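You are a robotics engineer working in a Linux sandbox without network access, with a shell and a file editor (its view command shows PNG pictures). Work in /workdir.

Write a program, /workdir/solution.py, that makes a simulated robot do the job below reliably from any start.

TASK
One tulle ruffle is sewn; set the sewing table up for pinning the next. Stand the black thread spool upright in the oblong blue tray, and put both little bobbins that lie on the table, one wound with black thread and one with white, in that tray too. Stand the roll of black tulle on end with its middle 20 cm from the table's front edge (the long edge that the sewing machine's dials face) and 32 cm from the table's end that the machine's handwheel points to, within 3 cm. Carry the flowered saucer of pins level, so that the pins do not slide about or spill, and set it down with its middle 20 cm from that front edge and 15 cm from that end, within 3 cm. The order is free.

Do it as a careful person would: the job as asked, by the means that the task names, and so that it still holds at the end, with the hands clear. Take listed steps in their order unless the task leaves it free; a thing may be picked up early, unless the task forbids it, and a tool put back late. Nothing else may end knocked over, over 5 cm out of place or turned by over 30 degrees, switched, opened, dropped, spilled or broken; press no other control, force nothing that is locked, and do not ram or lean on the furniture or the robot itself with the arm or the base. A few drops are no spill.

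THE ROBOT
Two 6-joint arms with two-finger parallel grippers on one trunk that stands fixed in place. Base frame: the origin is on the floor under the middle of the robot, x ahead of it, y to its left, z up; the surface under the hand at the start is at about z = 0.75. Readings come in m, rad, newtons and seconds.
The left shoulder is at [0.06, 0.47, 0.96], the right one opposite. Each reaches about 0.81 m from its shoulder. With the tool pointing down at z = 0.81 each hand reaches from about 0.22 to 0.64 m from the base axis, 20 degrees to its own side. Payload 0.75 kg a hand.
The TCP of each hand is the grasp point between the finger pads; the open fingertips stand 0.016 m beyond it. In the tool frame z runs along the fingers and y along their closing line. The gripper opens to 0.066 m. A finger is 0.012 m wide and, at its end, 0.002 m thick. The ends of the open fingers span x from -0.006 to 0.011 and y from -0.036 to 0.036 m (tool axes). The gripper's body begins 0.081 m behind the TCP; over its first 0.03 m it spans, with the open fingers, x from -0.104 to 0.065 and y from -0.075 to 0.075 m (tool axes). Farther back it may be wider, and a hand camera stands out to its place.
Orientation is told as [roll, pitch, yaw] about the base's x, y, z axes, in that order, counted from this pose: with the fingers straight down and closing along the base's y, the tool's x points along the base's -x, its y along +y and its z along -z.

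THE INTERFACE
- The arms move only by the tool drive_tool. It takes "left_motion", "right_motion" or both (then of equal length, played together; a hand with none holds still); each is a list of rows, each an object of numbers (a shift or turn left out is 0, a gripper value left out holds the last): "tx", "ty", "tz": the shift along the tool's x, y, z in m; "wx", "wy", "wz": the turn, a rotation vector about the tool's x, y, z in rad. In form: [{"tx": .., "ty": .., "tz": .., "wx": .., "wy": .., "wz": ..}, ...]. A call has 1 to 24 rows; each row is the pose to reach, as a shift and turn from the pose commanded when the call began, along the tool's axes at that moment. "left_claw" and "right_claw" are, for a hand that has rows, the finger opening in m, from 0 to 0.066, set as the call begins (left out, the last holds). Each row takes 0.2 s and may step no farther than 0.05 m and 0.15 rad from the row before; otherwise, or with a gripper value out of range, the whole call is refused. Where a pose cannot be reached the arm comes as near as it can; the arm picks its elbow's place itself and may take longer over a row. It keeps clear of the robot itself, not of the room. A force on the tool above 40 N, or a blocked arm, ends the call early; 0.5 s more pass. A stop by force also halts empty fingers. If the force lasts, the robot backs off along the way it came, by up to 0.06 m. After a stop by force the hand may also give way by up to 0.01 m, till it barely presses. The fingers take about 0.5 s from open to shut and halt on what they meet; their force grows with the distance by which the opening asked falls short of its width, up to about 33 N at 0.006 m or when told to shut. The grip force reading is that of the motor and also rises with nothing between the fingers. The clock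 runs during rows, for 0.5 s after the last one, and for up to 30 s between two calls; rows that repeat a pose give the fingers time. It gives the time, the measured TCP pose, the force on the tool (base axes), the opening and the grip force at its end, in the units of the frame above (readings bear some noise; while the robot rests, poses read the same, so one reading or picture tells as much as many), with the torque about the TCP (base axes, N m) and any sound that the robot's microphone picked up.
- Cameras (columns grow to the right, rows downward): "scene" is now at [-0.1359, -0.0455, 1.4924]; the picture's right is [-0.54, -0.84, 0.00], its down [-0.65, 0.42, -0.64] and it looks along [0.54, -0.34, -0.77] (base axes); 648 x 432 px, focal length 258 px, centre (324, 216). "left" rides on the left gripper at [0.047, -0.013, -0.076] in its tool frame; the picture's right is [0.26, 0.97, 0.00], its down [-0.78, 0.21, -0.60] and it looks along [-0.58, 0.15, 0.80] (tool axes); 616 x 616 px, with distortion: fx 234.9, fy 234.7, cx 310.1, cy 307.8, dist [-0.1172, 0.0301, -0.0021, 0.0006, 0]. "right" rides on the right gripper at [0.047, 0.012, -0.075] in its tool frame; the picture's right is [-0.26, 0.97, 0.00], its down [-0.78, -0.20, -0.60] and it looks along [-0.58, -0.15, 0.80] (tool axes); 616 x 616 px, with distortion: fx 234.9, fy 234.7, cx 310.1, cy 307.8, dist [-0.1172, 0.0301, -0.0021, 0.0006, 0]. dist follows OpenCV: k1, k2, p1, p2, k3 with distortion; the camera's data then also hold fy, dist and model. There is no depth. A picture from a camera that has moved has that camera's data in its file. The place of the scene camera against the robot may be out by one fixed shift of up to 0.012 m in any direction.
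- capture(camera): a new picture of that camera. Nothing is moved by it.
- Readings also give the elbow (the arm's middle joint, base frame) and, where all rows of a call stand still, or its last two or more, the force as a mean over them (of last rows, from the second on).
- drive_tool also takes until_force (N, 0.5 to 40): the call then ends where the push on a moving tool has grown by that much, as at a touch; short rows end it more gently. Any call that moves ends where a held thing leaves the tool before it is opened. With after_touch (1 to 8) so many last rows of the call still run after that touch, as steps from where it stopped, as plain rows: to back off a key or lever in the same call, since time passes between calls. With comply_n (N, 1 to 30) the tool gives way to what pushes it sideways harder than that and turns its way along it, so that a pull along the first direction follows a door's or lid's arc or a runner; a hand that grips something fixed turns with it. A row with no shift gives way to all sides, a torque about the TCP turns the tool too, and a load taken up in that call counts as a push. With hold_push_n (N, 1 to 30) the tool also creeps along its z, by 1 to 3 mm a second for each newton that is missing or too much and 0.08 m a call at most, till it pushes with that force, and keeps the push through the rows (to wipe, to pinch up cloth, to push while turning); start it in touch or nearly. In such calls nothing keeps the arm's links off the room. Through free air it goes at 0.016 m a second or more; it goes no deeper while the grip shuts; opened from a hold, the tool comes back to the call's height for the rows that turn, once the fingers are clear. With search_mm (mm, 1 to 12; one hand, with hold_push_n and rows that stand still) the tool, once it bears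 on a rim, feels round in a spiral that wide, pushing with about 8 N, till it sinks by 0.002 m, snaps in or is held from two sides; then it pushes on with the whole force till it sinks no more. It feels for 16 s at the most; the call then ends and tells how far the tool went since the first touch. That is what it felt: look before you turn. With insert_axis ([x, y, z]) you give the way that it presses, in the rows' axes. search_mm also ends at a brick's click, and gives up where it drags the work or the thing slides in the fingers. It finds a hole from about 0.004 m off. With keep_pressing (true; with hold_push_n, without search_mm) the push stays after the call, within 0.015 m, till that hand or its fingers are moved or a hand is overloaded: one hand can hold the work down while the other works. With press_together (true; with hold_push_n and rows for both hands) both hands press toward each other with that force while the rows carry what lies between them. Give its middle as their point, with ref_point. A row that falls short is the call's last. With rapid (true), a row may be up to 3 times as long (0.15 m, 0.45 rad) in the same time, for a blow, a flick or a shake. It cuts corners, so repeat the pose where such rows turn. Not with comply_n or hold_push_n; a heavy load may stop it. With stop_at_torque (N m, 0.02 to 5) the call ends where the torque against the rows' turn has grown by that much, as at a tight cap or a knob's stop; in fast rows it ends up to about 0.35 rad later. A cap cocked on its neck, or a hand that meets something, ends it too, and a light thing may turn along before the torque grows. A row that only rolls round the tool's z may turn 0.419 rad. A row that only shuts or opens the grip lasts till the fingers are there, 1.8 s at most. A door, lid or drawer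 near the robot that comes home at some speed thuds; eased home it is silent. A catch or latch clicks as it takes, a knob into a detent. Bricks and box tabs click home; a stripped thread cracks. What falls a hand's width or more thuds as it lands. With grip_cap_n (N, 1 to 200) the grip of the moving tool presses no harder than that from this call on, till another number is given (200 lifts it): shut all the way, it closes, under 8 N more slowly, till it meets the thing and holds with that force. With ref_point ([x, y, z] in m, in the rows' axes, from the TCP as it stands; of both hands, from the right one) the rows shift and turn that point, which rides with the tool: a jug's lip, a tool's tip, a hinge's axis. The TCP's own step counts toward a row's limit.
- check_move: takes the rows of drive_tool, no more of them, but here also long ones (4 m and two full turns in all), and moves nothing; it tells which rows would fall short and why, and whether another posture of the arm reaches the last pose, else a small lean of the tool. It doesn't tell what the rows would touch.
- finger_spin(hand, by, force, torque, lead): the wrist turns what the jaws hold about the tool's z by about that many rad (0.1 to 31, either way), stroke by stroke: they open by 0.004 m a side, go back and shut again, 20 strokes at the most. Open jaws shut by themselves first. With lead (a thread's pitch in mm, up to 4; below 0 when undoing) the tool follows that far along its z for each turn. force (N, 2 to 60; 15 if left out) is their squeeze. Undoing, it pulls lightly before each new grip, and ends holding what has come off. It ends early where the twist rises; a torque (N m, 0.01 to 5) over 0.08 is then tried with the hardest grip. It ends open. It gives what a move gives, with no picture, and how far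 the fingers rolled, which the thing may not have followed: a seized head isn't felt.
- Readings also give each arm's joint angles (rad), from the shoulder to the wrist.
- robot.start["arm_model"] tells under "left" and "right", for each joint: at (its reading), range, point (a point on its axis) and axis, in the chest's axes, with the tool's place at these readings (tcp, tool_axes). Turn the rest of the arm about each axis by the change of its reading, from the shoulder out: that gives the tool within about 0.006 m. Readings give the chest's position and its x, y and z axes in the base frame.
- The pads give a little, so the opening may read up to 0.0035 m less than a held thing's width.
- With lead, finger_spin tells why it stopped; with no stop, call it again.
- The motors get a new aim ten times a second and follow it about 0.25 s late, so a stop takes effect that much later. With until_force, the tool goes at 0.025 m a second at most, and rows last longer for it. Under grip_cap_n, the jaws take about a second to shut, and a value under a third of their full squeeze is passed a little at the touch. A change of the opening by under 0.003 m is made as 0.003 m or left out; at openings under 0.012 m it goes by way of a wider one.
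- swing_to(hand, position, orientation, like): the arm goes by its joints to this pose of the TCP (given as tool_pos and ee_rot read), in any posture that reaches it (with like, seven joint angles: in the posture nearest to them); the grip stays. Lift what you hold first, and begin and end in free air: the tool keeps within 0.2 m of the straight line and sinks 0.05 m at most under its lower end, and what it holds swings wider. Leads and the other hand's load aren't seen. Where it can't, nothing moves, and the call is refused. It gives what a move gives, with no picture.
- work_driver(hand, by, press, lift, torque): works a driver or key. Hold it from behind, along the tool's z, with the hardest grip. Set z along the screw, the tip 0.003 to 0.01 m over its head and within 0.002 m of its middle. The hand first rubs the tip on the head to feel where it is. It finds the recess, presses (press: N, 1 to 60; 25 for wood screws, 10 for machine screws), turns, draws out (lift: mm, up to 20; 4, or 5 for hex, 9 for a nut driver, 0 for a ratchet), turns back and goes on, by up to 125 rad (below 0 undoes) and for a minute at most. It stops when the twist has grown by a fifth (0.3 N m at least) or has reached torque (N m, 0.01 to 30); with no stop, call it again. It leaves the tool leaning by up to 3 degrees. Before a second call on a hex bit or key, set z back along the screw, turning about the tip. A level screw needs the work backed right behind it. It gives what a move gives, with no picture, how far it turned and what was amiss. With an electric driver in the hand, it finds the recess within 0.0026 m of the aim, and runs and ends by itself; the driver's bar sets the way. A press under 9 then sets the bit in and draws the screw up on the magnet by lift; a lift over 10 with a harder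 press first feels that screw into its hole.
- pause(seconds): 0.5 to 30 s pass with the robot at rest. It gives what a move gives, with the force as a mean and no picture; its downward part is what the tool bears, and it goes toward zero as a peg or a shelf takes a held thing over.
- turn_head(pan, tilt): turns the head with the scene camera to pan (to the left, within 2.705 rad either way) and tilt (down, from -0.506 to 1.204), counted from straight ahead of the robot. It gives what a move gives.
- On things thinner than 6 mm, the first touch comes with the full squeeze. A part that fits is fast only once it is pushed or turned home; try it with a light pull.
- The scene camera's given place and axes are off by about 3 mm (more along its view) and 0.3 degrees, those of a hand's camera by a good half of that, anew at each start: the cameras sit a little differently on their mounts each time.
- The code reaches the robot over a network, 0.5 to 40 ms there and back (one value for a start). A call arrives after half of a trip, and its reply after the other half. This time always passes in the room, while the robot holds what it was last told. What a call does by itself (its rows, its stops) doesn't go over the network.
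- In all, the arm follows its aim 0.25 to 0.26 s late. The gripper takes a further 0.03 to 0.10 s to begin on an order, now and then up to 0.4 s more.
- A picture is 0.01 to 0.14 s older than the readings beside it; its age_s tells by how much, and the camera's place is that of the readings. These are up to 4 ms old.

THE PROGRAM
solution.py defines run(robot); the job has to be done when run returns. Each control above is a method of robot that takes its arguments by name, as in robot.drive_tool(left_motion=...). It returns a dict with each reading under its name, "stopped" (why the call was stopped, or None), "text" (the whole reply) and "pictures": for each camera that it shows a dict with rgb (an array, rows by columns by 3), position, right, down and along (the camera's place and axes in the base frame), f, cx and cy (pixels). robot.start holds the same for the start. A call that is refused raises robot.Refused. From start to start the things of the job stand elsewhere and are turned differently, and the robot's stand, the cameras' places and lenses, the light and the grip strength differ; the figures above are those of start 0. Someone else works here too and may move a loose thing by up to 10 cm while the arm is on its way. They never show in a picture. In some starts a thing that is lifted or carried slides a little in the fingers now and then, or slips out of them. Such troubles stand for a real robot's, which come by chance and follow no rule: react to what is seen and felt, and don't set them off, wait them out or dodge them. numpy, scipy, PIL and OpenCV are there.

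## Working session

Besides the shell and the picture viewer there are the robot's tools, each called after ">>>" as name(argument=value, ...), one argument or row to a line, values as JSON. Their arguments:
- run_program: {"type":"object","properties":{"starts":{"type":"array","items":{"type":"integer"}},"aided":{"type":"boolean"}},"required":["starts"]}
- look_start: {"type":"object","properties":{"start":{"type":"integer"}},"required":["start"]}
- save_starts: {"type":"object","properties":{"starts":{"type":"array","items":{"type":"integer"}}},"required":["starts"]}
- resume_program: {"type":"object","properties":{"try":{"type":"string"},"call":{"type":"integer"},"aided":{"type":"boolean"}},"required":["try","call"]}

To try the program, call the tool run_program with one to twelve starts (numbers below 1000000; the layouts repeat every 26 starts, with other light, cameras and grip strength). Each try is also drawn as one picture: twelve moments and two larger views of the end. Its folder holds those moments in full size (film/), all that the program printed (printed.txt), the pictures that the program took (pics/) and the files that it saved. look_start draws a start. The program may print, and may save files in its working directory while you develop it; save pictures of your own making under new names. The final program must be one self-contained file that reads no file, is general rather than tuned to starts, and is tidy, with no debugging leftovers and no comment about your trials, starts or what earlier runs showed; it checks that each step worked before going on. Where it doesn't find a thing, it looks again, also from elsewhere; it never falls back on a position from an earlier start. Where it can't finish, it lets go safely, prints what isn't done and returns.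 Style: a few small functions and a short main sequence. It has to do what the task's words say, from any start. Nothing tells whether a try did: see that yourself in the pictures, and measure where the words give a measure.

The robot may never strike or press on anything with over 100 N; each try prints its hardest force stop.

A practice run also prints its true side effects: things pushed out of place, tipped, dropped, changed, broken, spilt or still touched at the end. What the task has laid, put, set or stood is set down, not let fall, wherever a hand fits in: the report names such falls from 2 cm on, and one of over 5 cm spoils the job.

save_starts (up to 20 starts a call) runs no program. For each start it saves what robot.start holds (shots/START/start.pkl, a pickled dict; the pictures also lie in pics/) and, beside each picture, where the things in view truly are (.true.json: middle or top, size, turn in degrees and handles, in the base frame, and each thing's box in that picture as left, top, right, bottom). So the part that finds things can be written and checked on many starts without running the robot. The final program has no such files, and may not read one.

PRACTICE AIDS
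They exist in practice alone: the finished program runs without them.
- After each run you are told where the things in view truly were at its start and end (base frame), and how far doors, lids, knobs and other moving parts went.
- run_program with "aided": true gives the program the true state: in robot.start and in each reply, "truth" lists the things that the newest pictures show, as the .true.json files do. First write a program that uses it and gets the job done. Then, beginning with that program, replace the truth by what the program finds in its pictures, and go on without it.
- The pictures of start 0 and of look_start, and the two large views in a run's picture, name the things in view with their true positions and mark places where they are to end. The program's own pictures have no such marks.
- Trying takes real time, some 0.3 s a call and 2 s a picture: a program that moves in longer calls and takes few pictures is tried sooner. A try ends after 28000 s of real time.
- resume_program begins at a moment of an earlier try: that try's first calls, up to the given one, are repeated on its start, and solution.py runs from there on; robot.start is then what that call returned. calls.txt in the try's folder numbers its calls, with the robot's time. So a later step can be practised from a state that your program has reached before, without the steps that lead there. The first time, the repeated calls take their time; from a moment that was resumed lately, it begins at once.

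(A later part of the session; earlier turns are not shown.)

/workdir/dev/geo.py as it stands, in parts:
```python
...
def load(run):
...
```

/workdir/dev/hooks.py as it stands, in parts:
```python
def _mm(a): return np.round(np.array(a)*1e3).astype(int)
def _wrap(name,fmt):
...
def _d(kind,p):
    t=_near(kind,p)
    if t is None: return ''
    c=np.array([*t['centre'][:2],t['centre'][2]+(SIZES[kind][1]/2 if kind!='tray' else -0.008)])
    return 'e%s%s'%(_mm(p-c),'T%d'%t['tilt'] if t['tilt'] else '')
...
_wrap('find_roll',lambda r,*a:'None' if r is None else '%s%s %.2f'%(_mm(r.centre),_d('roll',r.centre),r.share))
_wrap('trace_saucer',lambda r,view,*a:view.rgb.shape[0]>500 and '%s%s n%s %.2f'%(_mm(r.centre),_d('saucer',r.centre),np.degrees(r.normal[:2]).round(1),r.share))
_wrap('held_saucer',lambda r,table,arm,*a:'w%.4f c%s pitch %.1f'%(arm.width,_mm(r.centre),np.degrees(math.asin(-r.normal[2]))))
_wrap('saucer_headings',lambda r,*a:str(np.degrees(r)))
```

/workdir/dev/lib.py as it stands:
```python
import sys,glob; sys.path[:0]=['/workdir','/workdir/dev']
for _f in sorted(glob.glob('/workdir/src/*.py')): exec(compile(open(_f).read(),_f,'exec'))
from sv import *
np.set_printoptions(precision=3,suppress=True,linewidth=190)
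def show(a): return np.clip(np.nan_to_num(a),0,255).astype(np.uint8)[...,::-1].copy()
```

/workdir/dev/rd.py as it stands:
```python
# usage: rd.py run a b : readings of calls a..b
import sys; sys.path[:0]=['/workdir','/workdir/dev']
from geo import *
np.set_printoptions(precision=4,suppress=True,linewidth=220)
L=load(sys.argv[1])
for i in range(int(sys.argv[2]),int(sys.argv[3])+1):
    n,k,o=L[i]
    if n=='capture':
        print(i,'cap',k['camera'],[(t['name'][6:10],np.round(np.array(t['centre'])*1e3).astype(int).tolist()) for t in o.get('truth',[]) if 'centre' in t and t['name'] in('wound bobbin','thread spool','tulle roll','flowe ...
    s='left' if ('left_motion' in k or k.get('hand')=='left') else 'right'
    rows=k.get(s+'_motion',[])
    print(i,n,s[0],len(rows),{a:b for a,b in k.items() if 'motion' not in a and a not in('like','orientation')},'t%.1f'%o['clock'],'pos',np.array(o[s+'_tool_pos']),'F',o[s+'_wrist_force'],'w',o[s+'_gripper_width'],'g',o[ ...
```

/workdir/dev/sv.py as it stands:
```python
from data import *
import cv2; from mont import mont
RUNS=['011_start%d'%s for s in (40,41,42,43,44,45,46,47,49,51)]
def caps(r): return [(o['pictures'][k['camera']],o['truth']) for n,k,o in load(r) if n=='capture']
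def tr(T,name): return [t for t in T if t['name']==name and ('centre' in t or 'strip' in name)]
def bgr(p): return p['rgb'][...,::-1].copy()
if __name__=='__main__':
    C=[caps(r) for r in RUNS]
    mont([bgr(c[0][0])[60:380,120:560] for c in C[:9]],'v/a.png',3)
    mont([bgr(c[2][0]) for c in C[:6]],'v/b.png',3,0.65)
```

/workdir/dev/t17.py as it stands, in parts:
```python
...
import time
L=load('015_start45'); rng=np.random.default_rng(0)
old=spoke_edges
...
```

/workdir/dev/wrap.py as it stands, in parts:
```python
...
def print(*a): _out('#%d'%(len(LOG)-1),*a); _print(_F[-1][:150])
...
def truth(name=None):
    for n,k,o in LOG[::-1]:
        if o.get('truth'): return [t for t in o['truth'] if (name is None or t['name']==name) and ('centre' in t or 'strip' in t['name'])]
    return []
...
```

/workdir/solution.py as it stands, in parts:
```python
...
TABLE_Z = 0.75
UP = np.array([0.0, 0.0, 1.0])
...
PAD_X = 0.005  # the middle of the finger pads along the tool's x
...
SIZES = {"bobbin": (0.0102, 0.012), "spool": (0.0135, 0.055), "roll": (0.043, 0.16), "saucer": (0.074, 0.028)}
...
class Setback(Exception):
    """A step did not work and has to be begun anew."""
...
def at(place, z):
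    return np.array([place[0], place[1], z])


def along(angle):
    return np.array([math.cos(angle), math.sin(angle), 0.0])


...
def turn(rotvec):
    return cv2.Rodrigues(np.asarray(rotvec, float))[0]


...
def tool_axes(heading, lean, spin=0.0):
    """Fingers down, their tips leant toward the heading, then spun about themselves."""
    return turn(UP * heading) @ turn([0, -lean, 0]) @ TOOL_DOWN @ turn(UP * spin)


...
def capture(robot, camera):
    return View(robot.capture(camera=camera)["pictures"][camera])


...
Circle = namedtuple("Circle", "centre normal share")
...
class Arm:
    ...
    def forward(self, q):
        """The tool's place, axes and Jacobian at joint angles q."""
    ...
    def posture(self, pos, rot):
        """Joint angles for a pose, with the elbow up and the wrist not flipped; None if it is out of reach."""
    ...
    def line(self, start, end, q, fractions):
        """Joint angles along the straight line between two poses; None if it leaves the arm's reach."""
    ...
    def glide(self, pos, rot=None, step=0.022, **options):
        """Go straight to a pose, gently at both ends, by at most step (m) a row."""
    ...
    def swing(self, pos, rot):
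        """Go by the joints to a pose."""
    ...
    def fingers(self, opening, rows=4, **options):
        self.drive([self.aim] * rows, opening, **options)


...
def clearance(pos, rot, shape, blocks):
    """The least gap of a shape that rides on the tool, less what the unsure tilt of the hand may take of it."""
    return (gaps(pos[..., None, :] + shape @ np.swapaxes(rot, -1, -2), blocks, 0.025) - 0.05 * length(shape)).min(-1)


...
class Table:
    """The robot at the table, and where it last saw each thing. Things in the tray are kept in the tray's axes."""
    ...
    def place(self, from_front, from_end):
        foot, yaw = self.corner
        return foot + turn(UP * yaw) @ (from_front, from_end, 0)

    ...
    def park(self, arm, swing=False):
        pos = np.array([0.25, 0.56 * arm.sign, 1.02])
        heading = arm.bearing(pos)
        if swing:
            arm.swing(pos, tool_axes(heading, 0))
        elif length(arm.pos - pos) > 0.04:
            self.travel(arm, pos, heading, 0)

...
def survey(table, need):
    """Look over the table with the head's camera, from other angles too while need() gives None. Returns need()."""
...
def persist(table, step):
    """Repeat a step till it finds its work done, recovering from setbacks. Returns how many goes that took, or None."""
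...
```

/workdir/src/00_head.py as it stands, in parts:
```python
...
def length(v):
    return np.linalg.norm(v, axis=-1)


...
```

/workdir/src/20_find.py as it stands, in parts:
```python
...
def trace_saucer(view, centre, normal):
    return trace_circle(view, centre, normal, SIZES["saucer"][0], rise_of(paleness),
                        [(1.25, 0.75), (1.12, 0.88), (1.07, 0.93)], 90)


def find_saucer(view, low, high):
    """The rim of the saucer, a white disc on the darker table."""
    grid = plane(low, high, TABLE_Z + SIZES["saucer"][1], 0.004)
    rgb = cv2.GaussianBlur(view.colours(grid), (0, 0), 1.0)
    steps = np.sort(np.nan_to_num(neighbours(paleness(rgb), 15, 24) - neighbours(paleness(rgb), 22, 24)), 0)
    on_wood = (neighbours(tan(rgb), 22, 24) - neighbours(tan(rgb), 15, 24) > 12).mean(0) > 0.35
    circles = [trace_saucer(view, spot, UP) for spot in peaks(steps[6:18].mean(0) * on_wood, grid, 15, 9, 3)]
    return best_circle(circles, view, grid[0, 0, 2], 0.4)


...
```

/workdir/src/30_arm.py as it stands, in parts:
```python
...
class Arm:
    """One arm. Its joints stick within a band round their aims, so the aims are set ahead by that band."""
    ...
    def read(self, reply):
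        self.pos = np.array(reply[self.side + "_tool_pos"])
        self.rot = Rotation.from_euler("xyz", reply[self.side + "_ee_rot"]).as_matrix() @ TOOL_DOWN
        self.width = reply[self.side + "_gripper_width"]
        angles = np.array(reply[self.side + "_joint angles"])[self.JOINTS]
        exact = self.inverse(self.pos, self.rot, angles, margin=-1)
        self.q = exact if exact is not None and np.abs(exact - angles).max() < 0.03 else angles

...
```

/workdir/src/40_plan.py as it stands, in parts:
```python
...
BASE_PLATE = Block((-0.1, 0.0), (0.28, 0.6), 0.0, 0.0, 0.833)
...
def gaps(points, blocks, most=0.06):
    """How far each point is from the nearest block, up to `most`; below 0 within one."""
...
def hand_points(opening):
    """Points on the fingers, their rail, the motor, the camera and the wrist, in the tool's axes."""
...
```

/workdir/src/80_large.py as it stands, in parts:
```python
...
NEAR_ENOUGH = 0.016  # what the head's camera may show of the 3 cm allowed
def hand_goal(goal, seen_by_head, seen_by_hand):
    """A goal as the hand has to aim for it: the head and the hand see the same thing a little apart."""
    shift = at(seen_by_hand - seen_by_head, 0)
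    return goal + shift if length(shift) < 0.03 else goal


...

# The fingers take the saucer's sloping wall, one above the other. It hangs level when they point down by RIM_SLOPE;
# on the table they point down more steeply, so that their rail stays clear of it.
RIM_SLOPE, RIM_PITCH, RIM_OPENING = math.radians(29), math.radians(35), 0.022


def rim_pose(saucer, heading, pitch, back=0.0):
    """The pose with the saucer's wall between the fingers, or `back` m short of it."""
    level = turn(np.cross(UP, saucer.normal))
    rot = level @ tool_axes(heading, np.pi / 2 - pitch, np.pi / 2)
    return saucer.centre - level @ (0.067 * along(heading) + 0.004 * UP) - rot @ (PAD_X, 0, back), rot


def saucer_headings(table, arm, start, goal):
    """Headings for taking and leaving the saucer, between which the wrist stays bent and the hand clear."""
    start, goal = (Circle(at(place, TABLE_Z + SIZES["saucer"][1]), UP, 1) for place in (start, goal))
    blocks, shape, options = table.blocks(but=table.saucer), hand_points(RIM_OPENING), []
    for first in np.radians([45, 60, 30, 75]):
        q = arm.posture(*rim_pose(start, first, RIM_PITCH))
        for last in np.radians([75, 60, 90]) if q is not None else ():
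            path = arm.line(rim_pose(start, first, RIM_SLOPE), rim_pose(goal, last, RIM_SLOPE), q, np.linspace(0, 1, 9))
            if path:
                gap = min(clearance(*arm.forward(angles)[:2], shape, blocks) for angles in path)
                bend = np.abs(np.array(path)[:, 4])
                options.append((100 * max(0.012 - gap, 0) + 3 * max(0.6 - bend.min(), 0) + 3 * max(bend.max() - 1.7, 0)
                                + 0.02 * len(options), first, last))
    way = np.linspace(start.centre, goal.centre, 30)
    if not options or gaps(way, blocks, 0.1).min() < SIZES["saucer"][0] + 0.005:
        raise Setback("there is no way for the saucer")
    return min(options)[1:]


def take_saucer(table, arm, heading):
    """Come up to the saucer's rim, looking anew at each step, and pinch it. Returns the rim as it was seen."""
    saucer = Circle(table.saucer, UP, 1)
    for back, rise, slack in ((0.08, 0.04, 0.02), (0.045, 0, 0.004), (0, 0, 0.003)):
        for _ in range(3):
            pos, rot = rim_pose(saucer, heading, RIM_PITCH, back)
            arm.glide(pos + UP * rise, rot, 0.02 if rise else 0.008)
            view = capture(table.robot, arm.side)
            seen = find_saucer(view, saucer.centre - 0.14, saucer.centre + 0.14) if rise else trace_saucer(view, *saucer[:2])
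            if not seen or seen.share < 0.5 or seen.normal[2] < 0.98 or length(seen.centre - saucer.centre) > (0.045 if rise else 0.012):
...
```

```bash
cd /workdir && python3 dev/rd.py 015_start45 352 358 | cut -c1-200; python3 - <<'EOF'
import sys; sys.path[:0]=['/workdir/dev']
from lib import *
L=load('015_start45')
for i in (354,355,356,357): print(i,L[i][0],L[i][2]['text'][:330].replace('\n',' | '), L[i][2].get('stopped'))
for i in (193,204,205,206,231,232,233): print(i,L[i][2]['text'][:200].replace('\n',' | '))
EOF
```

```text
352 drive_tool r 15 {} t1061.2 pos [ 0.2727 -0.469   0.7949] F [-4.4, 1.6, 8.9] w 0.0223 g 0.1 
353 cap right [(' spo', [325, 12, 781]), ('bobb', [317, 37, 760]), ('bobb', [354, 16, 760]), ('roll', [315, -204, 830]), ('ed s', [350, -391, 764])]
354 drive_tool r 3 {'right_claw': 0.011} t1062.7 pos [ 0.2729 -0.4689  0.794 ] F [-2.8, 4.3, 8.9] w 0.0113 g 0.0 
355 drive_tool r 3 {'right_claw': 0.022} t1063.8 pos [ 0.2729 -0.4692  0.7932] F [-2.7, -0.9, 1.2] w 0.0223 g 0.1 
356 drive_tool r 12 {} t1066.7 pos [ 0.2522 -0.5029  0.8229] F [-1.0, 5.6, -12.4] w 0.0223 g 0.1 
357 drive_tool r 10 {} t1067.5 pos [ 0.2521 -0.504   0.8245] F [2.4, -1.4, -13.8] w 0.0223 g 0.0 
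358 drive_tool r 7 {} t1069.4 pos [ 0.2516 -0.5033  0.862 ] F [0.1, 3.1, -13.2] w 0.0223 g 0.1 
354 drive_tool clock: 1062.7 | left_tool_pos: [0.2485, 0.56, 1.0205] | left_ee_rot: [0.0, 0.002, 0.443] | left_wrist_force: [0.3, 0.3, -0.6] | left_mean force: [0.29, -0.11, 0.26] | left_ft_torque: [-0.03, 0.02, -0.04] | left_gripper_width: 0.0661 | left_finger_force: 0.0 | left_joint angles: [-0.443, -0.49, 0.0, 2.169, 0.0, 1.464, -0.002] | left_elbow: [-0.02, None
355 drive_tool clock: 1063.8 | left_tool_pos: [0.2486, 0.56, 1.0205] | left_ee_rot: [0.0, 0.002, 0.443] | left_wrist_force: [0.2, 0.7, 0.0] | left_mean force: [-0.14, 0.07, 0.09] | left_ft_torque: [-0.02, -0.02, 0.0] | left_gripper_width: 0.0661 | left_finger_force: 0.0 | left_joint angles: [-0.443, -0.49, 0.0, 2.169, 0.0, 1.464, -0.002] | left_elbow: [-0.02, 0 None
356 drive_tool clock: 1066.7 | left_tool_pos: [0.2486, 0.56, 1.0205] | left_ee_rot: [0.0, 0.002, 0.443] | left_wrist_force: [0.4, 0.0, -0.4] | left_ft_torque: [-0.01, -0.01, -0.02] | left_gripper_width: 0.0661 | left_finger_force: 0.0 | left_joint angles: [-0.443, -0.49, 0.0, 2.169, 0.0, 1.464, -0.002] | left_elbow: [-0.02, 0.4319, 1.253] | right_tool_pos: [0.2 None
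357 drive_tool clock: 1067.5 | left_tool_pos: [0.2486, 0.56, 1.0205] | left_ee_rot: [0.0, 0.002, 0.443] | left_wrist_force: [0.4, 0.4, -0.6] | left_ft_torque: [0.01, 0.0, 0.0] | left_gripper_width: 0.0661 | left_finger_force: 0.1 | left_joint angles: [-0.443, -0.49, 0.0, 2.169, 0.0, 1.464, -0.002] | left_elbow: [-0.02, 0.4319, 1.253] | right_tool_pos: [0.2521,  None
193 clock: 818.9 | left_tool_pos: [0.2484, 0.5598, 1.0211] | left_ee_rot: [0.0, -0.004, 0.445] | left_wrist_force: [-3.0, -1.7, -0.8] | left_mean force: [-2.29, -1.52, -0.74] | left_ft_torque: [0.01, -0.03, 0.01] | l
204 clock: 840.1 | left_tool_pos: [0.2484, 0.5599, 1.0209] | left_ee_rot: [0.0, -0.002, 0.445] | left_wrist_force: [-0.4, -0.5, 0.0] | left_ft_torque: [0.02, 0.0, 0.03] | left_gripper_width: 0.0661 | left_finger_forc
205 clock: 841.4 | left_tool_pos: [0.2484, 0.5599, 1.0209] | left_ee_rot: [0.0, -0.002, 0.445] | left_wrist_force: [-0.8, -0.3, 0.7] | left_mean force: [-0.99, -1.09, 0.24] | left_ft_torque: [0.01, 0.0, 0.01] | left_
206 clock: 842.8 | left_tool_pos: [0.2484, 0.5599, 1.0209] | left_ee_rot: [0.0, -0.002, 0.445] | left_wrist_force: [-1.4, -0.3, 0.1] | left_mean force: [-0.9, -0.85, -0.12] | left_ft_torque: [-0.02, -0.01, 0.02] | le
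231 clock: 880.6 | left_tool_pos: [0.2485, 0.56, 1.0207] | left_ee_rot: [0.0, 0.0, 0.445] | left_wrist_force: [0.0, 0.0, -0.3] | left_ft_torque: [-0.01, 0.02, 0.01] | left_gripper_width: 0.0661 | left_finger_force: 0
232 clock: 881.8 | left_tool_pos: [0.2485, 0.56, 1.0207] | left_ee_rot: [0.0, 0.0, 0.445] | left_wrist_force: [-1.0, 0.3, 0.6] | left_mean force: [-0.31, -0.11, 0.31] | left_ft_torque: [0.01, 0.0, 0.04] | left_grippe
233 clock: 883.1 | left_tool_pos: [0.2485, 0.56, 1.0206] | left_ee_rot: [0.0, 0.0, 0.445] | left_wrist_force: [-1.7, 0.6, -0.6] | left_mean force: [-0.29, -0.19, -0.1] | left_ft_torque: [0.01, 0.0, 0.02] | left_gripp
```

```bash
cd /workdir && python3 - <<'EOF'
import sys; sys.path[:0]=['/workdir/dev']
from lib import *
L=load('015_start45')
for i in (356,357,358): 
    o=L[i][2]; print(i,[l for l in o['text'].split('\n') if not l.startswith(('left_','chest','head'))])
EOF
```

```text
356 ['clock: 1066.7', 'right_tool_pos: [0.2522, -0.5029, 0.8229]', 'right_ee_rot: [0.937, 0.051, -0.524]', 'right_wrist_force: [-1.0, 5.6, -12.4]', 'right_ft_torque: [-0.45, 0.1, -0.18]', 'right_gripper_width: 0.0223', 'right_finger_force: 0.1', 'right_joint angles: [-0.981, 0.276, 0.0, 2.625, 0.942, 1.066, -1.265]', 'right_elbow: [0.1369, -0.586, 1.2322]', "right joints allow a turn about the tool's z of: [0.0, -1.047]"]
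357 ['clock: 1067.5', 'right_tool_pos: [0.2521, -0.504, 0.8245]', 'right_ee_rot: [0.934, 0.049, -0.523]', 'right_wrist_force: [2.4, -1.4, -13.8]', 'right_ft_torque: [-0.46, 0.1, -0.19]', 'right_gripper_width: 0.0223', 'right_finger_force: 0.0', 'right_joint angles: [-0.986, 0.265, 0.0, 2.623, 0.937, 1.07, -1.258]', 'right_elbow: [0.1348, -0.5842, 1.2341]', "right hand out of reach, approached as far as the arm can: row 1 (row 1: the arm would meet the robot's body; short by 0.004 m and 0.0 rad)", "right joints allow a turn about the tool's z of: [0.0, -1.047]"]
358 ['clock: 1069.4', 'right_tool_pos: [0.2516, -0.5033, 0.862]', 'right_ee_rot: [0.936, 0.049, -0.525]', 'right_wrist_force: [0.1, 3.1, -13.2]', 'right_ft_torque: [-0.42, 0.06, -0.23]', 'right_gripper_width: 0.0223', 'right_finger_force: 0.1', 'right_joint angles: [-0.986, 0.089, 0.0, 2.625, 0.873, 1.18, -1.107]', 'right_elbow: [0.1069, -0.5419, 1.2539]', "right joints allow a turn about the tool's z of: [2.269, -1.92]"]
```

```bash
cd /workdir && cat dev/t14.py | head -50; python3 - <<'EOF'
import sys; sys.path[:0]=['/workdir/dev']
from lib import *
L=load('015_start45')
class R: start=pickle.load(open('shots/0/start.pkl','rb'))
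arm=Arm(R,'right'); print(arm.points, arm.limits)
H=hand_points(.022)
rows=[]
for i,(n,k,o) in enumerate(L):
    if n in('drive_tool','swing_to'):
        arm.read(o); P=arm.pos+H@arm.rot.T
        d=length((P-arm.shoulder)[:,:2]); j=d.argmin()
        rows.append((round(d[j],3),i,H[j],P[j],round(arm.q[2],2),round(gaps(P,[BASE_PLATE],.2).min(),3),'body' in o['text']))
for r in sorted(rows,key=lambda r:r[0])[:12]: print(r)
print()
for r in sorted(rows,key=lambda r:r[5])[:12]: print(r)
EOF
```

```text
from lib import *
import json,time,pickle
class R: pass
def layout(s):
    T={}
    for cn in ('left','right','scene'):
        for t in json.load(open(f'/workdir/shots/{s}/pics/000_{cn}.true.json'))['things']: T[(t['name'],tuple(t.get('centre',t.get('top',[]))))]=t
    return list(T.values())
for s in range(26):
    r=R(); r.start=pickle.load(open(f'shots/{s}/start.pkl','rb')); tb=Table(r); T=layout(s)
    top=lambda t: np.array([*t['centre'][:2],t['foot_top_z'][1]])
    st=tr(T,'sewing table front strip')[0]['top']; tb.corner=np.array([st[0]-.14,st[1]-.818,.75]),0
    t=tr(T,'bobbin tray'); t=t[0] if t else [x for x in T if x['name']=='bobbin tray'][0]
    tb.tray=Tray(at(t.get('centre',t.get('top')),.75),math.radians(t['yaw'])); tb.roll=top(tr(T,'tulle roll')[0]); tb.saucer=top(tr(T,'flowered saucer')[0])
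    tb.loose=[Thing('bobbin',top(t),None) for t in tr(T,'wound bobbin')]+[Thing('spool',top(t),t['yaw']!=-90) for t in tr(T,'thread spool')]
    out=[]; t0=time.time()
    f=lambda p:'%s h%d l%d c%.1f'%(p[0].side[0],np.degrees(p[1].heading),np.degrees(p[1].lean),p[1].cost) if p else 'NONE'
    for th in [t for t in tb.loose if t.black is not False]:
        p=plan_transfer(tb,th.kind,th.top,tray_places(tb,th.kind)); o=f(p)
        if not p:
            pl=free_places(tb,th.kind,RELAY,0.09,but=th.top); p=plan_transfer(tb,th.kind,th.top,pl); o='relay '+f(p)
            if p:
                ld=planned_load(th.kind,p[1].lean); q=put_stance(tb,p[0],ld,*pl,p[1].lean,p[1].heading,but=th.top); tb.loose=[t for t in tb.loose if t is not th]
                th=th._replace(top=q.pos+tool_axes(q.heading,q.lean)@ld.top); tb.loose.append(th); p=plan_transfer(tb,th.kind,th.top,tray_places(tb,th.kind)); o+=' > '+f(p)
        tb.loose=[t for t in tb.loose if t is not th]
        if p:
            ld=planned_load(th.kind,p[1].lean); q=put_stance(tb,p[0],ld,*tray_places(tb,th.kind),p[1].lean,p[1].heading); c=tb.to_tray(q.pos+tool_axes(q.heading,q.lean)@ld.top)
            tb.contents.append(th._replace(top=c)); o+=' %s c%.1f'%((c[:2]*1e3).round().astype(int),q.cost)
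        out.append(o)
    out.append('ROLL '+f(plan_transfer(tb,'roll',tb.roll,free_places(tb,'roll',tb.place(.2,.32),.009,but=tb.roll)))); tb.roll=at(tb.place(.2,.32),.91)
    try: out.append(str(np.degrees(saucer_headings(tb,tb.arms['right'],tb.saucer,tb.place(.2,.15)))))
    except Setback as e: out.append(str(e))
    print(s,' | '.join(out),'%.0fs'%(time.time()-t0))
[[ 0.06  -0.47   0.912]
 [ 0.06  -0.47   0.96 ]
 [ 0.051 -0.471  1.266]
 [ 0.246 -0.444  1.228]
 [ 0.343 -0.43   1.21 ]
 [ 0.343 -0.43   1.105]] [[-3.054  3.054]
 [-1.815  1.222]
 [ 0.035  3.107]
 [-3.054  3.054]
 [-1.833  2.199]
 [-3.054  3.054]]
(np.float64(0.116), 399, array([ 0.065, -0.025, -0.076]), array([ 0.158, -0.531,  0.997]), np.float64(2.52), np.float64(0.124), False)
(np.float64(0.116), 512, array([ 0.065, -0.025, -0.076]), array([ 0.163, -0.524,  0.883]), np.float64(2.66), np.float64(0.011), False)
(np.float64(0.116), 514, array([ 0.065, -0.025, -0.1  ]), array([ 0.167, -0.515,  0.839]), np.float64(2.68), np.float64(-0.007), False)
(np.float64(0.117), 327, array([ 0.065, -0.025, -0.1  ]), array([ 0.168, -0.515,  0.839]), np.float64(2.68), np.float64(-0.006), False)
(np.float64(0.117), 398, array([ 0.065, -0.025, -0.076]), array([ 0.16 , -0.532,  0.852]), np.float64(2.64), np.float64(-0.009), False)
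(np.float64(0.117), 433, array([ 0.065, -0.025, -0.076]), array([ 0.163, -0.526,  0.884]), np.float64(2.65), np.float64(0.012), False)
(np.float64(0.118), 244, array([ 0.065, -0.025, -0.1  ]), array([ 0.17 , -0.515,  0.838]), np.float64(2.67), np.float64(-0.005), False)
(np.float64(0.118), 273, array([ 0.065, -0.025, -0.1  ]), array([ 0.168, -0.517,  0.838]), np.float64(2.67), np.float64(-0.007), False)
(np.float64(0.118), 298, array([ 0.065, -0.025, -0.076]), array([ 0.164, -0.525,  0.884]), np.float64(2.65), np.float64(0.012), False)
(np.float64(0.118), 300, array([ 0.065, -0.025, -0.1  ]), array([ 0.168, -0.517,  0.838]), np.float64(2.67), np.float64(-0.005), False)
(np.float64(0.118), 435, array([ 0.065, -0.025, -0.1  ]), array([ 0.168, -0.517,  0.838]), np.float64(2.67), np.float64(-0.006), False)
(np.float64(0.118), 460, array([ 0.065, -0.025, -0.076]), array([ 0.164, -0.525,  0.884]), np.float64(2.65), np.float64(0.011), False)

(np.float64(0.12), 356, array([ 0.065, -0.025, -0.076]), array([ 0.159, -0.537,  0.851]), np.float64(2.62), np.float64(-0.009), False)
(np.float64(0.12), 357, array([ 0.065, -0.025, -0.076]), array([ 0.159, -0.538,  0.853]), np.float64(2.62), np.float64(-0.009), True)
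(np.float64(0.117), 398, array([ 0.065, -0.025, -0.076]), array([ 0.16 , -0.532,  0.852]), np.float64(2.64), np.float64(-0.009), False)
(np.float64(0.118), 273, array([ 0.065, -0.025, -0.1  ]), array([ 0.168, -0.517,  0.838]), np.float64(2.67), np.float64(-0.007), False)
(np.float64(0.116), 514, array([ 0.065, -0.025, -0.1  ]), array([ 0.167, -0.515,  0.839]), np.float64(2.68), np.float64(-0.007), False)
(np.float64(0.117), 327, array([ 0.065, -0.025, -0.1  ]), array([ 0.168, -0.515,  0.839]), np.float64(2.68), np.float64(-0.006), False)
(np.float64(0.118), 435, array([ 0.065, -0.025, -0.1  ]), array([ 0.168, -0.517,  0.838]), np.float64(2.67), np.float64(-0.006), False)
(np.float64(0.118), 244, array([ 0.065, -0.025, -0.1  ]), array([ 0.17 , -0.515,  0.838]), np.float64(2.67), np.float64(-0.005), False)
(np.float64(0.118), 300, array([ 0.065, -0.025, -0.1  ]), array([ 0.168, -0.517,  0.838]), np.float64(2.67), np.float64(-0.005), False)
(np.float64(0.118), 541, array([ 0.065, -0.025, -0.1  ]), array([ 0.169, -0.516,  0.838]), np.float64(2.67), np.float64(-0.005), False)
(np.float64(0.121), 217, array([ 0.065, -0.025, -0.1  ]), array([ 0.17 , -0.522,  0.837]), np.float64(2.65), np.float64(-0.004), False)
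(np.float64(0.121), 352, array([ 0.065, -0.025, -0.1  ]), array([ 0.17 , -0.519,  0.837]), np.float64(2.66), np.float64(-0.004), False)
```

```bash
cd /workdir && python3 - <<'EOF'
def sub(path, old, new):
    s=open(path).read()
    assert s.count(old)==1, (path, s.count(old), old)
    open(path,'w').write(s.replace(old,new))
sub('src/20_find.py','''def find_saucer(view, low, high):''','''def follow_saucer(view, centre, normal):
    """The saucer's rim near a guess. Seen at a slant, the trace needs a close guess of its height, so some are tried."""
    circles = [trace_saucer(view, centre + normal * rise, normal) for rise in (0, 0.006, -0.006)]
    best = max(circles, key=lambda circle: circle.share)
    return max(best, trace_saucer(view, best.centre, best.normal), key=lambda circle: circle.share)


def find_saucer(view, low, high):''')
s=open('src/80_large.py').read()
a=s.index('# The fingers take the saucer'); 
s=s[:a]+'''# The fingers take the saucer's sloping wall, one above the other. It hangs level when they point down by RIM_SLOPE;
# on the table they point down by RIM_DIP more, so that their rail stays clear of it.
RIM_SLOPE, RIM_DIP, RIM_OPENING = math.radians(31), math.radians(4.5), 0.022
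# On the way to the rim: how far short of it and above it the hand stops to look, and how nearly it has to be there.
RIM_STOPS = ((0.08, 0.04, 0.02), (0.045, 0, 0.004), (0, 0, 0.003))


def rim_pose(saucer, heading, dip=RIM_DIP, back=0.0, rise=0.0):
    """The pose with the saucer's wall between the fingers, or `back` m short of it."""
    level = turn(np.cross(UP, saucer.normal))
    rot = level @ tool_axes(heading, np.pi / 2 - RIM_SLOPE - dip, np.pi / 2)
    return saucer.centre - level @ (0.067 * along(heading) + 0.004 * UP) - rot @ (PAD_X, 0, back) + UP * rise, rot


def saucer_headings(table, arm, start, goal, firsts):
    """Headings for taking and leaving the saucer, between which the wrist stays bent and the hand clear."""
    start, goal = (Circle(at(place, TABLE_Z + SIZES["saucer"][1]), UP, 1) for place in (start, goal))
    blocks, shape, options = table.blocks(but=table.saucer), hand_points(RIM_OPENING), []
    for first in firsts:
        q = arm.posture(*rim_pose(start, first))
        for last in np.radians([75, 60, 90]) if q is not None else ():
            path = arm.line(rim_pose(start, first, 0), rim_pose(goal, last, 0), q, np.linspace(0, 1, 9))
            if path:
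                poses = [arm.forward(angles)[:2] for angles in path] + [rim_pose(start, first, back=0.06), rim_pose(goal, last, back=0.06)]
                gap = min(clearance(*pose, shape, blocks) for pose in poses)
                bend = np.abs(np.array(path)[:, 4])
                options.append((100 * max(0.014 - gap, 0) + 3 * max(0.6 - bend.min(), 0) + 3 * max(bend.max() - 1.7, 0)
                                + 0.01 * len(options) + 2 * sum(abs(first - other) < 0.1 for other in table.shunned), first, last))
    way = np.linspace(start.centre, goal.centre, 30)
    if not options or gaps(way, blocks, 0.1).min() < SIZES["saucer"][0] + 0.005:
        raise Setback("there is no way for the saucer")
    return min(options)[1:]


def reach_saucer(table, arm, heading):
    """Come up to the saucer, looking anew at each stop, till its wall is between the fingers. Returns its rim."""
    saucer = Circle(table.saucer, UP, 1)
    for back, rise, slack in RIM_STOPS:
        for _ in range(3):
            arm.glide(*rim_pose(saucer, heading, back=back, rise=rise), 0.02 if rise else 0.008)
            view, centre = capture(table.robot, arm.side), saucer.centre
            saucer = find_saucer(view, centre - 0.15, centre + 0.15) if rise else follow_saucer(view, centre, saucer.normal)
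            if not saucer or saucer.share < 0.55 or saucer.normal[2] < 0.98 or length(saucer.centre - centre) > (0.05 if rise else 0.016):
                raise Setback("the saucer is not where it was")
            if length(rim_pose(saucer, heading, back=back, rise=rise)[0] - arm.pos) < slack:
                break
    return saucer


def held_saucer(table, arm, held):
    """The saucer's rim in the tool's axes, seen anew; it was last seen as `held`."""
    if not 0.001 < arm.width < 0.008:
        raise Setback("the saucer is not in the fingers")
    seen = follow_saucer(capture(table.robot, arm.side), arm.pos + arm.rot @ held.centre, arm.rot @ held.normal)
    return Circle((seen.centre - arm.pos) @ arm.rot, seen.normal @ arm.rot, seen.share) if seen.share > 0.5 else held


def level_pose(held, centre, vertical, heading):
    """The pose that holds the saucer level with its rim's middle at `centre`."""
    rot = tool_axes(heading, np.pi / 2 - RIM_SLOPE, np.pi / 2)
    rot = turn(np.cross(rot @ held.normal, vertical)) @ rot
    return centre - rot @ held.centre, rot


def carry_saucer(table, arm, saucer, goal, headings):
    """Pinch the saucer, lift it a little and carry it in short legs, levelling it after each; then land it."""
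    pos, rot = rim_pose(saucer, headings[0], 0)
    held, end = Circle((saucer.centre - pos) @ rot, saucer.normal @ rot, 1), at(goal, TABLE_Z + SIZES["saucer"][1])
    arm.fingers(0.0, 4, grip_cap_n=10)
    arm.fingers(0.0, 2, grip_cap_n=200)
    for share in (0, *np.linspace(0, 1, 2 + int(length(end - saucer.centre) / 0.13))):
        heading = np.interp(share, (0, 1), headings)
        pos, rot = level_pose(held, saucer.centre + (end - saucer.centre) * share + UP * 0.02, saucer.normal, heading)
        arm.glide(pos + UP * max(TABLE_Z + 0.015 - (pos + hand_points(0) @ rot.T)[:, 2].min(), 0), rot, 0.011 if share else 0.004)
        held = held_saucer(table, arm, held)
    land_saucer(table, arm, held, *level_pose(held, end, saucer.normal, headings[1]))


def land_saucer(table, arm, held, pos, rot):
    """Lower the saucer, its far side first, till the table has tipped it back in the fingers."""
    dipped = rot @ turn([RIM_DIP, 0, 0])
    for rise in np.arange(0.016, -0.013, -0.003):
        arm.glide(pos + UP * rise, dipped, 0.004)
        if (held.normal - held_saucer(table, arm, held).normal)[2] > RIM_DIP * 1.2:
            return


def leave_saucer(table, arm):
    """Open the fingers where the saucer is borne by the table, draw them off its rim and park."""
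    if 0.001 < arm.width < 0.008:
        arm.fingers(RIM_OPENING / 2, 3)
        arm.fingers(RIM_OPENING, 3)
    if length(arm.pos - table.saucer) < 1 and arm.pos[2] < TABLE_Z + 0.04:
        arm.glide(arm.pos - 0.045 * arm.rot[:, 2], step=0.008)
    arm.glide(at(arm.pos, 0.97), step=0.03)
    table.park(arm, swing=True)


def place_saucer(table):
    """True if the saucer is at its place; else take it there."""
    seen, goal, arm = survey(table, lambda: table.saucer), table.place(0.2, 0.15), table.arms["right"]
    if seen is None:
        raise Setback("the saucer was not found")
    if length((seen - goal)[:2]) < NEAR_ENOUGH:
        return True
    first, _ = saucer_headings(table, arm, seen, goal, np.radians([45, 60, 30, 75, 90]))
    table.shunned.append(first)
    pos, rot = rim_pose(Circle(seen, UP, 1), first, back=RIM_STOPS[0][0])
    arm.fingers(RIM_OPENING, 2)
    arm.swing(at(pos, 0.97), rot)
    try:
        saucer = reach_saucer(table, arm, first)
        table.shunned.clear()
        goal = hand_goal(goal, seen, saucer.centre)
        carry_saucer(table, arm, saucer, goal, saucer_headings(table, arm, saucer.centre, goal, [first]))
    finally:
        leave_saucer(table, arm)
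    return False
'''
s=s.replace('''    shift = at(seen_by_hand - seen_by_head, 0)
    return goal + shift if length(shift) < 0.03 else goal''','''    return goal + at(seen_by_hand - seen_by_head, 0)''')
open('src/80_large.py','w').write(s)
h=open('dev/hooks.py').read()
h=h.replace("_wrap('trace_saucer',lambda r,view,*a:view.rgb.shape[0]>500 and '%s%s n%s %.2f'%(_mm(r.centre),_d('saucer',r.centre),np.degrees(r.normal[:2]).round(1),r.share))",
"for _n in ('follow_saucer','find_saucer'): _wrap(_n,lambda r,view,*a:view.rgb.shape[0]>500 and ('None' if r is None else '%s%s n%s %.2f'%(_mm(r.centre),_d('saucer',r.centre),np.degrees(r.normal[:2]).round(1),r.share)))")
h=h.replace("""'w%.4f c%s pitch %.1f'%(arm.width,_mm(r.centre),np.degrees(math.asin(-r.normal[2]))))""","""'w%.4f c%s roll %.1f pitch %.1f z%d true%s'%(arm.width,_mm(r.centre),np.degrees(r.normal[0]),np.degrees(math.asin(-r.normal[2])),arm.pos[2]*1e3,[(t['centre'][2],t['tilt']) for t in truth('flowered saucer')]))""")
open('dev/hooks.py','w').write(h)
EOF
python3 - <<'EOF'
import sys; sys.path[:0]=['/workdir/dev']
from lib import *
r=tool_axes(0,np.pi/2-.5,np.pi/2); print(r[:,2], (r@turn([0.1,0,0]))[:,2])
EOF
cat > dev/e9.py <<'EOF'
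def run(robot):
    table = Table(robot)
    for arm in table.arms.values():
        table.park(arm, swing=True)
    persist(table, find_corner)
    persist(table, place_roll)
    persist(table, place_saucer)
EOF
cat > build.sh <<'EOF'
#!/bin/bash
# build.sh final | dev | <experiment file>
cd /workdir
case $1 in
 final) cat src/*.py > solution.py;;
 dev) cat src/*.py dev/wrap.py dev/hooks.py > solution.py;;
 *) cat src/*.py $1 dev/wrap.py dev/hooks.py > solution.py;;
esac
python3 -c "import solution"
EOF
./build.sh dev/e9.py
```

```text
[ 0.878  0.    -0.479] [ 0.825 -0.    -0.565]
```

>>> run_program(
  starts=[52,55,71],
  aided=true,
)

```text
start 52: the program ran to its end; ended at 182 s after 121 calls; force stops 0; side effects: pin was pushed out of place; picture: runs/016_start52/film.png
truly, at the start (base frame, m): thread spool middle [0.33, 0.141, 0.777], turned -8.0 degrees; bobbin tray top [0.439, -0.02, 0.752], turned 34.0 degrees; wound bobbin middle [0.418, -0.25, 0.756], turned -112.0 degrees; wound bobbin middle [0.253, -0.046, 0.756], turned -179.0 degrees; tulle roll middle [0.615, -0.394, 0.83], turned -14.0 degrees; sewing table front strip top [0.36, 0.248, 0.75], turned -90.0 degrees; flowered saucer middle [0.759, -0.386, 0.764], turned -89.0 degrees; bobbin tray middle [0.439, -0.02, 0.758], turned 34.0 degrees; thread spool middle [0.41, 0.198, 0.777], turned -90.0 degrees; gathered tulle ruffle middle [0.643, -0.08, 0.78], its own corners [[0.597, -0.168, 0.751], [0.604, 0.008, 0.786], [0.604, 0.018, 0.812], [0.596, -0.14, 0.816]], 44% lying open
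truly, at the end (base frame, m): thread spool middle [0.33, 0.141, 0.777], turned -8.0 degrees; bobbin tray top [0.439, -0.02, 0.752], turned 34.0 degrees; wound bobbin middle [0.414, -0.255, 0.756], turned -114.0 degrees; wound bobbin middle [0.253, -0.046, 0.756], turned -179.0 degrees; tulle roll middle [0.41, -0.259, 0.83], turned 1.0 degrees; sewing table front strip top [0.36, 0.248, 0.75], turned -90.0 degrees; flowered saucer middle [0.409, -0.432, 0.764], turned -10.0 degrees
truly, parts that move: starch spray trigger turns from 0 (shut) to 22 (open) degrees: -0 at the start, -0 to -0 on the way, -0 at the end; stitch length dial turns from 0 (shut) to 180 (open) degrees: 60 at the start, 60 to 60 on the way, 60 at the end; power switch turns from -14 (shut) to 14 (open) degrees: 14 at the start, 14 to 14 on the way, 14 at the end; handwheel turns from 0 (shut) to 360 (open) degrees: -0 at the start, -0 to -0 on the way, -0 at the end; bobbin winder slides from 0 (shut) to 8 (open) mm: 0 at the start, 0 to 0 on the way, 0 at the end; stitch pattern dial turns from 0 (shut) to 180 (open) degrees: 0 at the start, 0 to 0 on the way, 0 at the end; winder shaft turns from 0 (shut) to 360 (open) degrees: -0 at the start, -0 to -0 on the way, -0 at the end; starch spray trigger turns from 0 (shut) to 22 (open) degrees: -0 at the start, -0 to -0 on the way, -0 at the end

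start 55: the program ran to its end; ended at 117 s after 72 calls; force stops 1, the hardest at 40 N; side effects: none; picture: runs/016_start55/film.png
truly, at the start (base frame, m): thread spool middle [0.434, 0.188, 0.777], turned 101.0 degrees; bobbin tray top [0.286, 0.224, 0.752], turned -159.0 degrees; wound bobbin middle [0.26, 0.023, 0.756], turned 123.0 degrees; wound bobbin middle [0.372, -0.044, 0.756], turned 61.0 degrees; tulle roll middle [0.531, -0.204, 0.83], turned 143.0 degrees; sewing table front strip top [0.31, 0.398, 0.75], turned -90.0 degrees; flowered saucer middle [0.707, -0.242, 0.764], turned 125.0 degrees; bobbin tray middle [0.286, 0.224, 0.758], turned -159.0 degrees; thread spool middle [0.36, 0.348, 0.777], turned -90.0 degrees; gathered tulle ruffle middle [0.593, 0.071, 0.78], its own corners [[0.547, -0.017, 0.751], [0.554, 0.158, 0.786], [0.554, 0.168, 0.812], [0.546, 0.01, 0.816]], 44% lying open
truly, at the end (base frame, m): thread spool middle [0.434, 0.188, 0.777], turned 101.0 degrees; bobbin tray top [0.286, 0.224, 0.752], turned -159.0 degrees; wound bobbin middle [0.26, 0.023, 0.756], turned 123.0 degrees; wound bobbin middle [0.372, -0.044, 0.756], turned 61.0 degrees; tulle roll middle [0.347, -0.101, 0.83], turned 164.0 degrees; sewing table front strip top [0.31, 0.398, 0.75], turned -90.0 degrees; flowered saucer middle [0.346, -0.275, 0.764], turned 139.0 degrees; thread spool middle [0.36, 0.348, 0.777], turned -90.0 degrees; sewing pin middle [0.358, -0.294, 0.757], turned -167.0 degrees; sewing pin middle [0.33, -0.279, 0.757], turned -83.0 degrees; sewing pin middle [0.323, -0.269, 0.757], turned -97.0 degrees; sewing pin middle [0.338, -0.275, 0.757], turned 101.0 degrees; sewing pin middle [0.332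, -0.271, 0.757], turned 106.0 degrees; sewing pin middle [0.34, -0.259, 0.757], turned -90.0 degrees; sewing pin middle [0.347, -0.263, 0.757], turned 95.0 degrees; sewing pin middle [0.349, -0.26, 0.757], turned 95.0 degrees
truly, parts that move: stitch length dial turns from 0 (shut) to 180 (open) degrees: 60 at the start, 60 to 60 on the way, 60 at the end; stitch pattern dial turns from 0 (shut) to 180 (open) degrees: 0 at the start, 0 to 0 on the way, 0 at the end; power switch turns from -14 (shut) to 14 (open) degrees: 14 at the start, 14 to 14 on the way, 14 at the end; bobbin winder slides from 0 (shut) to 8 (open) mm: 0 at the start, 0 to 0 on the way, 0 at the end; starch spray trigger turns from 0 (shut) to 22 (open) degrees: -0 at the start, -0 to -0 on the way, -0 at the end; handwheel turns from 0 (shut) to 360 (open) degrees: -0 at the start, -0 to -0 on the way, -0 at the end; starch spray trigger turns from 0 (shut) to 22 (open) degrees: -0 at the start, -0 to -0 on the way, -0 at the end; starch spray trigger turns from 0 (shut) to 22 (open) degrees: -0 at the start, -0 to -0 on the way, -0 at the end
#71 Setback: the right arm did not get there (stopped in row 5 (right hand): the force on the tool passed its limit at 40 N (the readings are from aft

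start 71: the program ran to its end; ended at 133 s after 89 calls; force stops 0; side effects: none; picture: runs/016_start71/film.png
truly, at the start (base frame, m): thread spool middle [0.269, 0.107, 0.777], turned -7.0 degrees; bobbin tray top [0.328, 0.026, 0.752], turned -110.0 degrees; wound bobbin middle [0.38, -0.081, 0.756], turned 70.0 degrees; wound bobbin middle [0.258, -0.178, 0.756], turned -139.0 degrees; tulle roll middle [0.57, -0.304, 0.83], turned -115.0 degrees; sewing table front strip top [0.26, 0.298, 0.75], turned -90.0 degrees; flowered saucer middle [0.731, -0.278, 0.764], turned -90.0 degrees; bobbin tray middle [0.328, 0.026, 0.758], turned -110.0 degrees; gathered tulle ruffle middle [0.543, -0.03, 0.78], its own corners [[0.497, -0.118, 0.751], [0.504, 0.058, 0.786], [0.504, 0.068, 0.812], [0.496, -0.09, 0.816]], 44% lying open; thread spool middle [0.31, 0.248, 0.777], turned -90.0 degrees; reverse lever middle [0.776, 0.061, 0.976], slid to -0.0 (shut 0.0, open 0.012); speed slider middle [0.78, 0.005, 0.959], slid to 0.022 (shut 0.022, open 0.044); stitch length dial middle [0.773, -0.131, 0.971], turned to 60.0 degrees (shut 0.0, open 180.0); start stop button middle [0.782, 0.133, 0.973], slid to -0.0 (shut 0.0, open 0.002)
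truly, at the end (base frame, m): thread spool middle [0.269, 0.107, 0.777], turned -7.0 degrees; bobbin tray top [0.328, 0.026, 0.752], turned -110.0 degrees; wound bobbin middle [0.38, -0.081, 0.756], turned 70.0 degrees; wound bobbin middle [0.258, -0.178, 0.756], turned -139.0 degrees; tulle roll middle [0.317, -0.203, 0.83], turned -101.0 degrees; sewing table front strip top [0.26, 0.298, 0.75], turned -90.0 degrees; flowered saucer middle [0.322, -0.365, 0.764], turned -46.0 degrees; thread spool middle [0.31, 0.248, 0.777], turned -90.0 degrees
truly, parts that move: reverse lever slides from 0 (shut) to 12 (open) mm: -0 at the start, -0 to -0 on the way, -0 at the end; speed slider slides from 22 (shut) to 44 (open) mm: 22 at the start, 22 to 22 on the way, 22 at the end; stitch length dial turns from 0 (shut) to 180 (open) degrees: 60 at the start, 60 to 60 on the way, 60 at the end; start stop button slides from 0 (shut) to 2 (open) mm: -0 at the start, -0 to -0 on the way, -0 at the end; starch spray trigger turns from 0 (shut) to 22 (open) degrees: -0 at the start, -0 to -0 on the way, -0 at the end; power switch turns from -14 (shut) to 14 (open) degrees: 14 at the start, 14 to 14 on the way, 14 at the end; handwheel turns from 0 (shut) to 360 (open) degrees: -0 at the start, -0 to -0 on the way, -0 at the end; bobbin winder slides from 0 (shut) to 8 (open) mm: 0 at the start, 0 to 0 on the way, 0 at the end
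```

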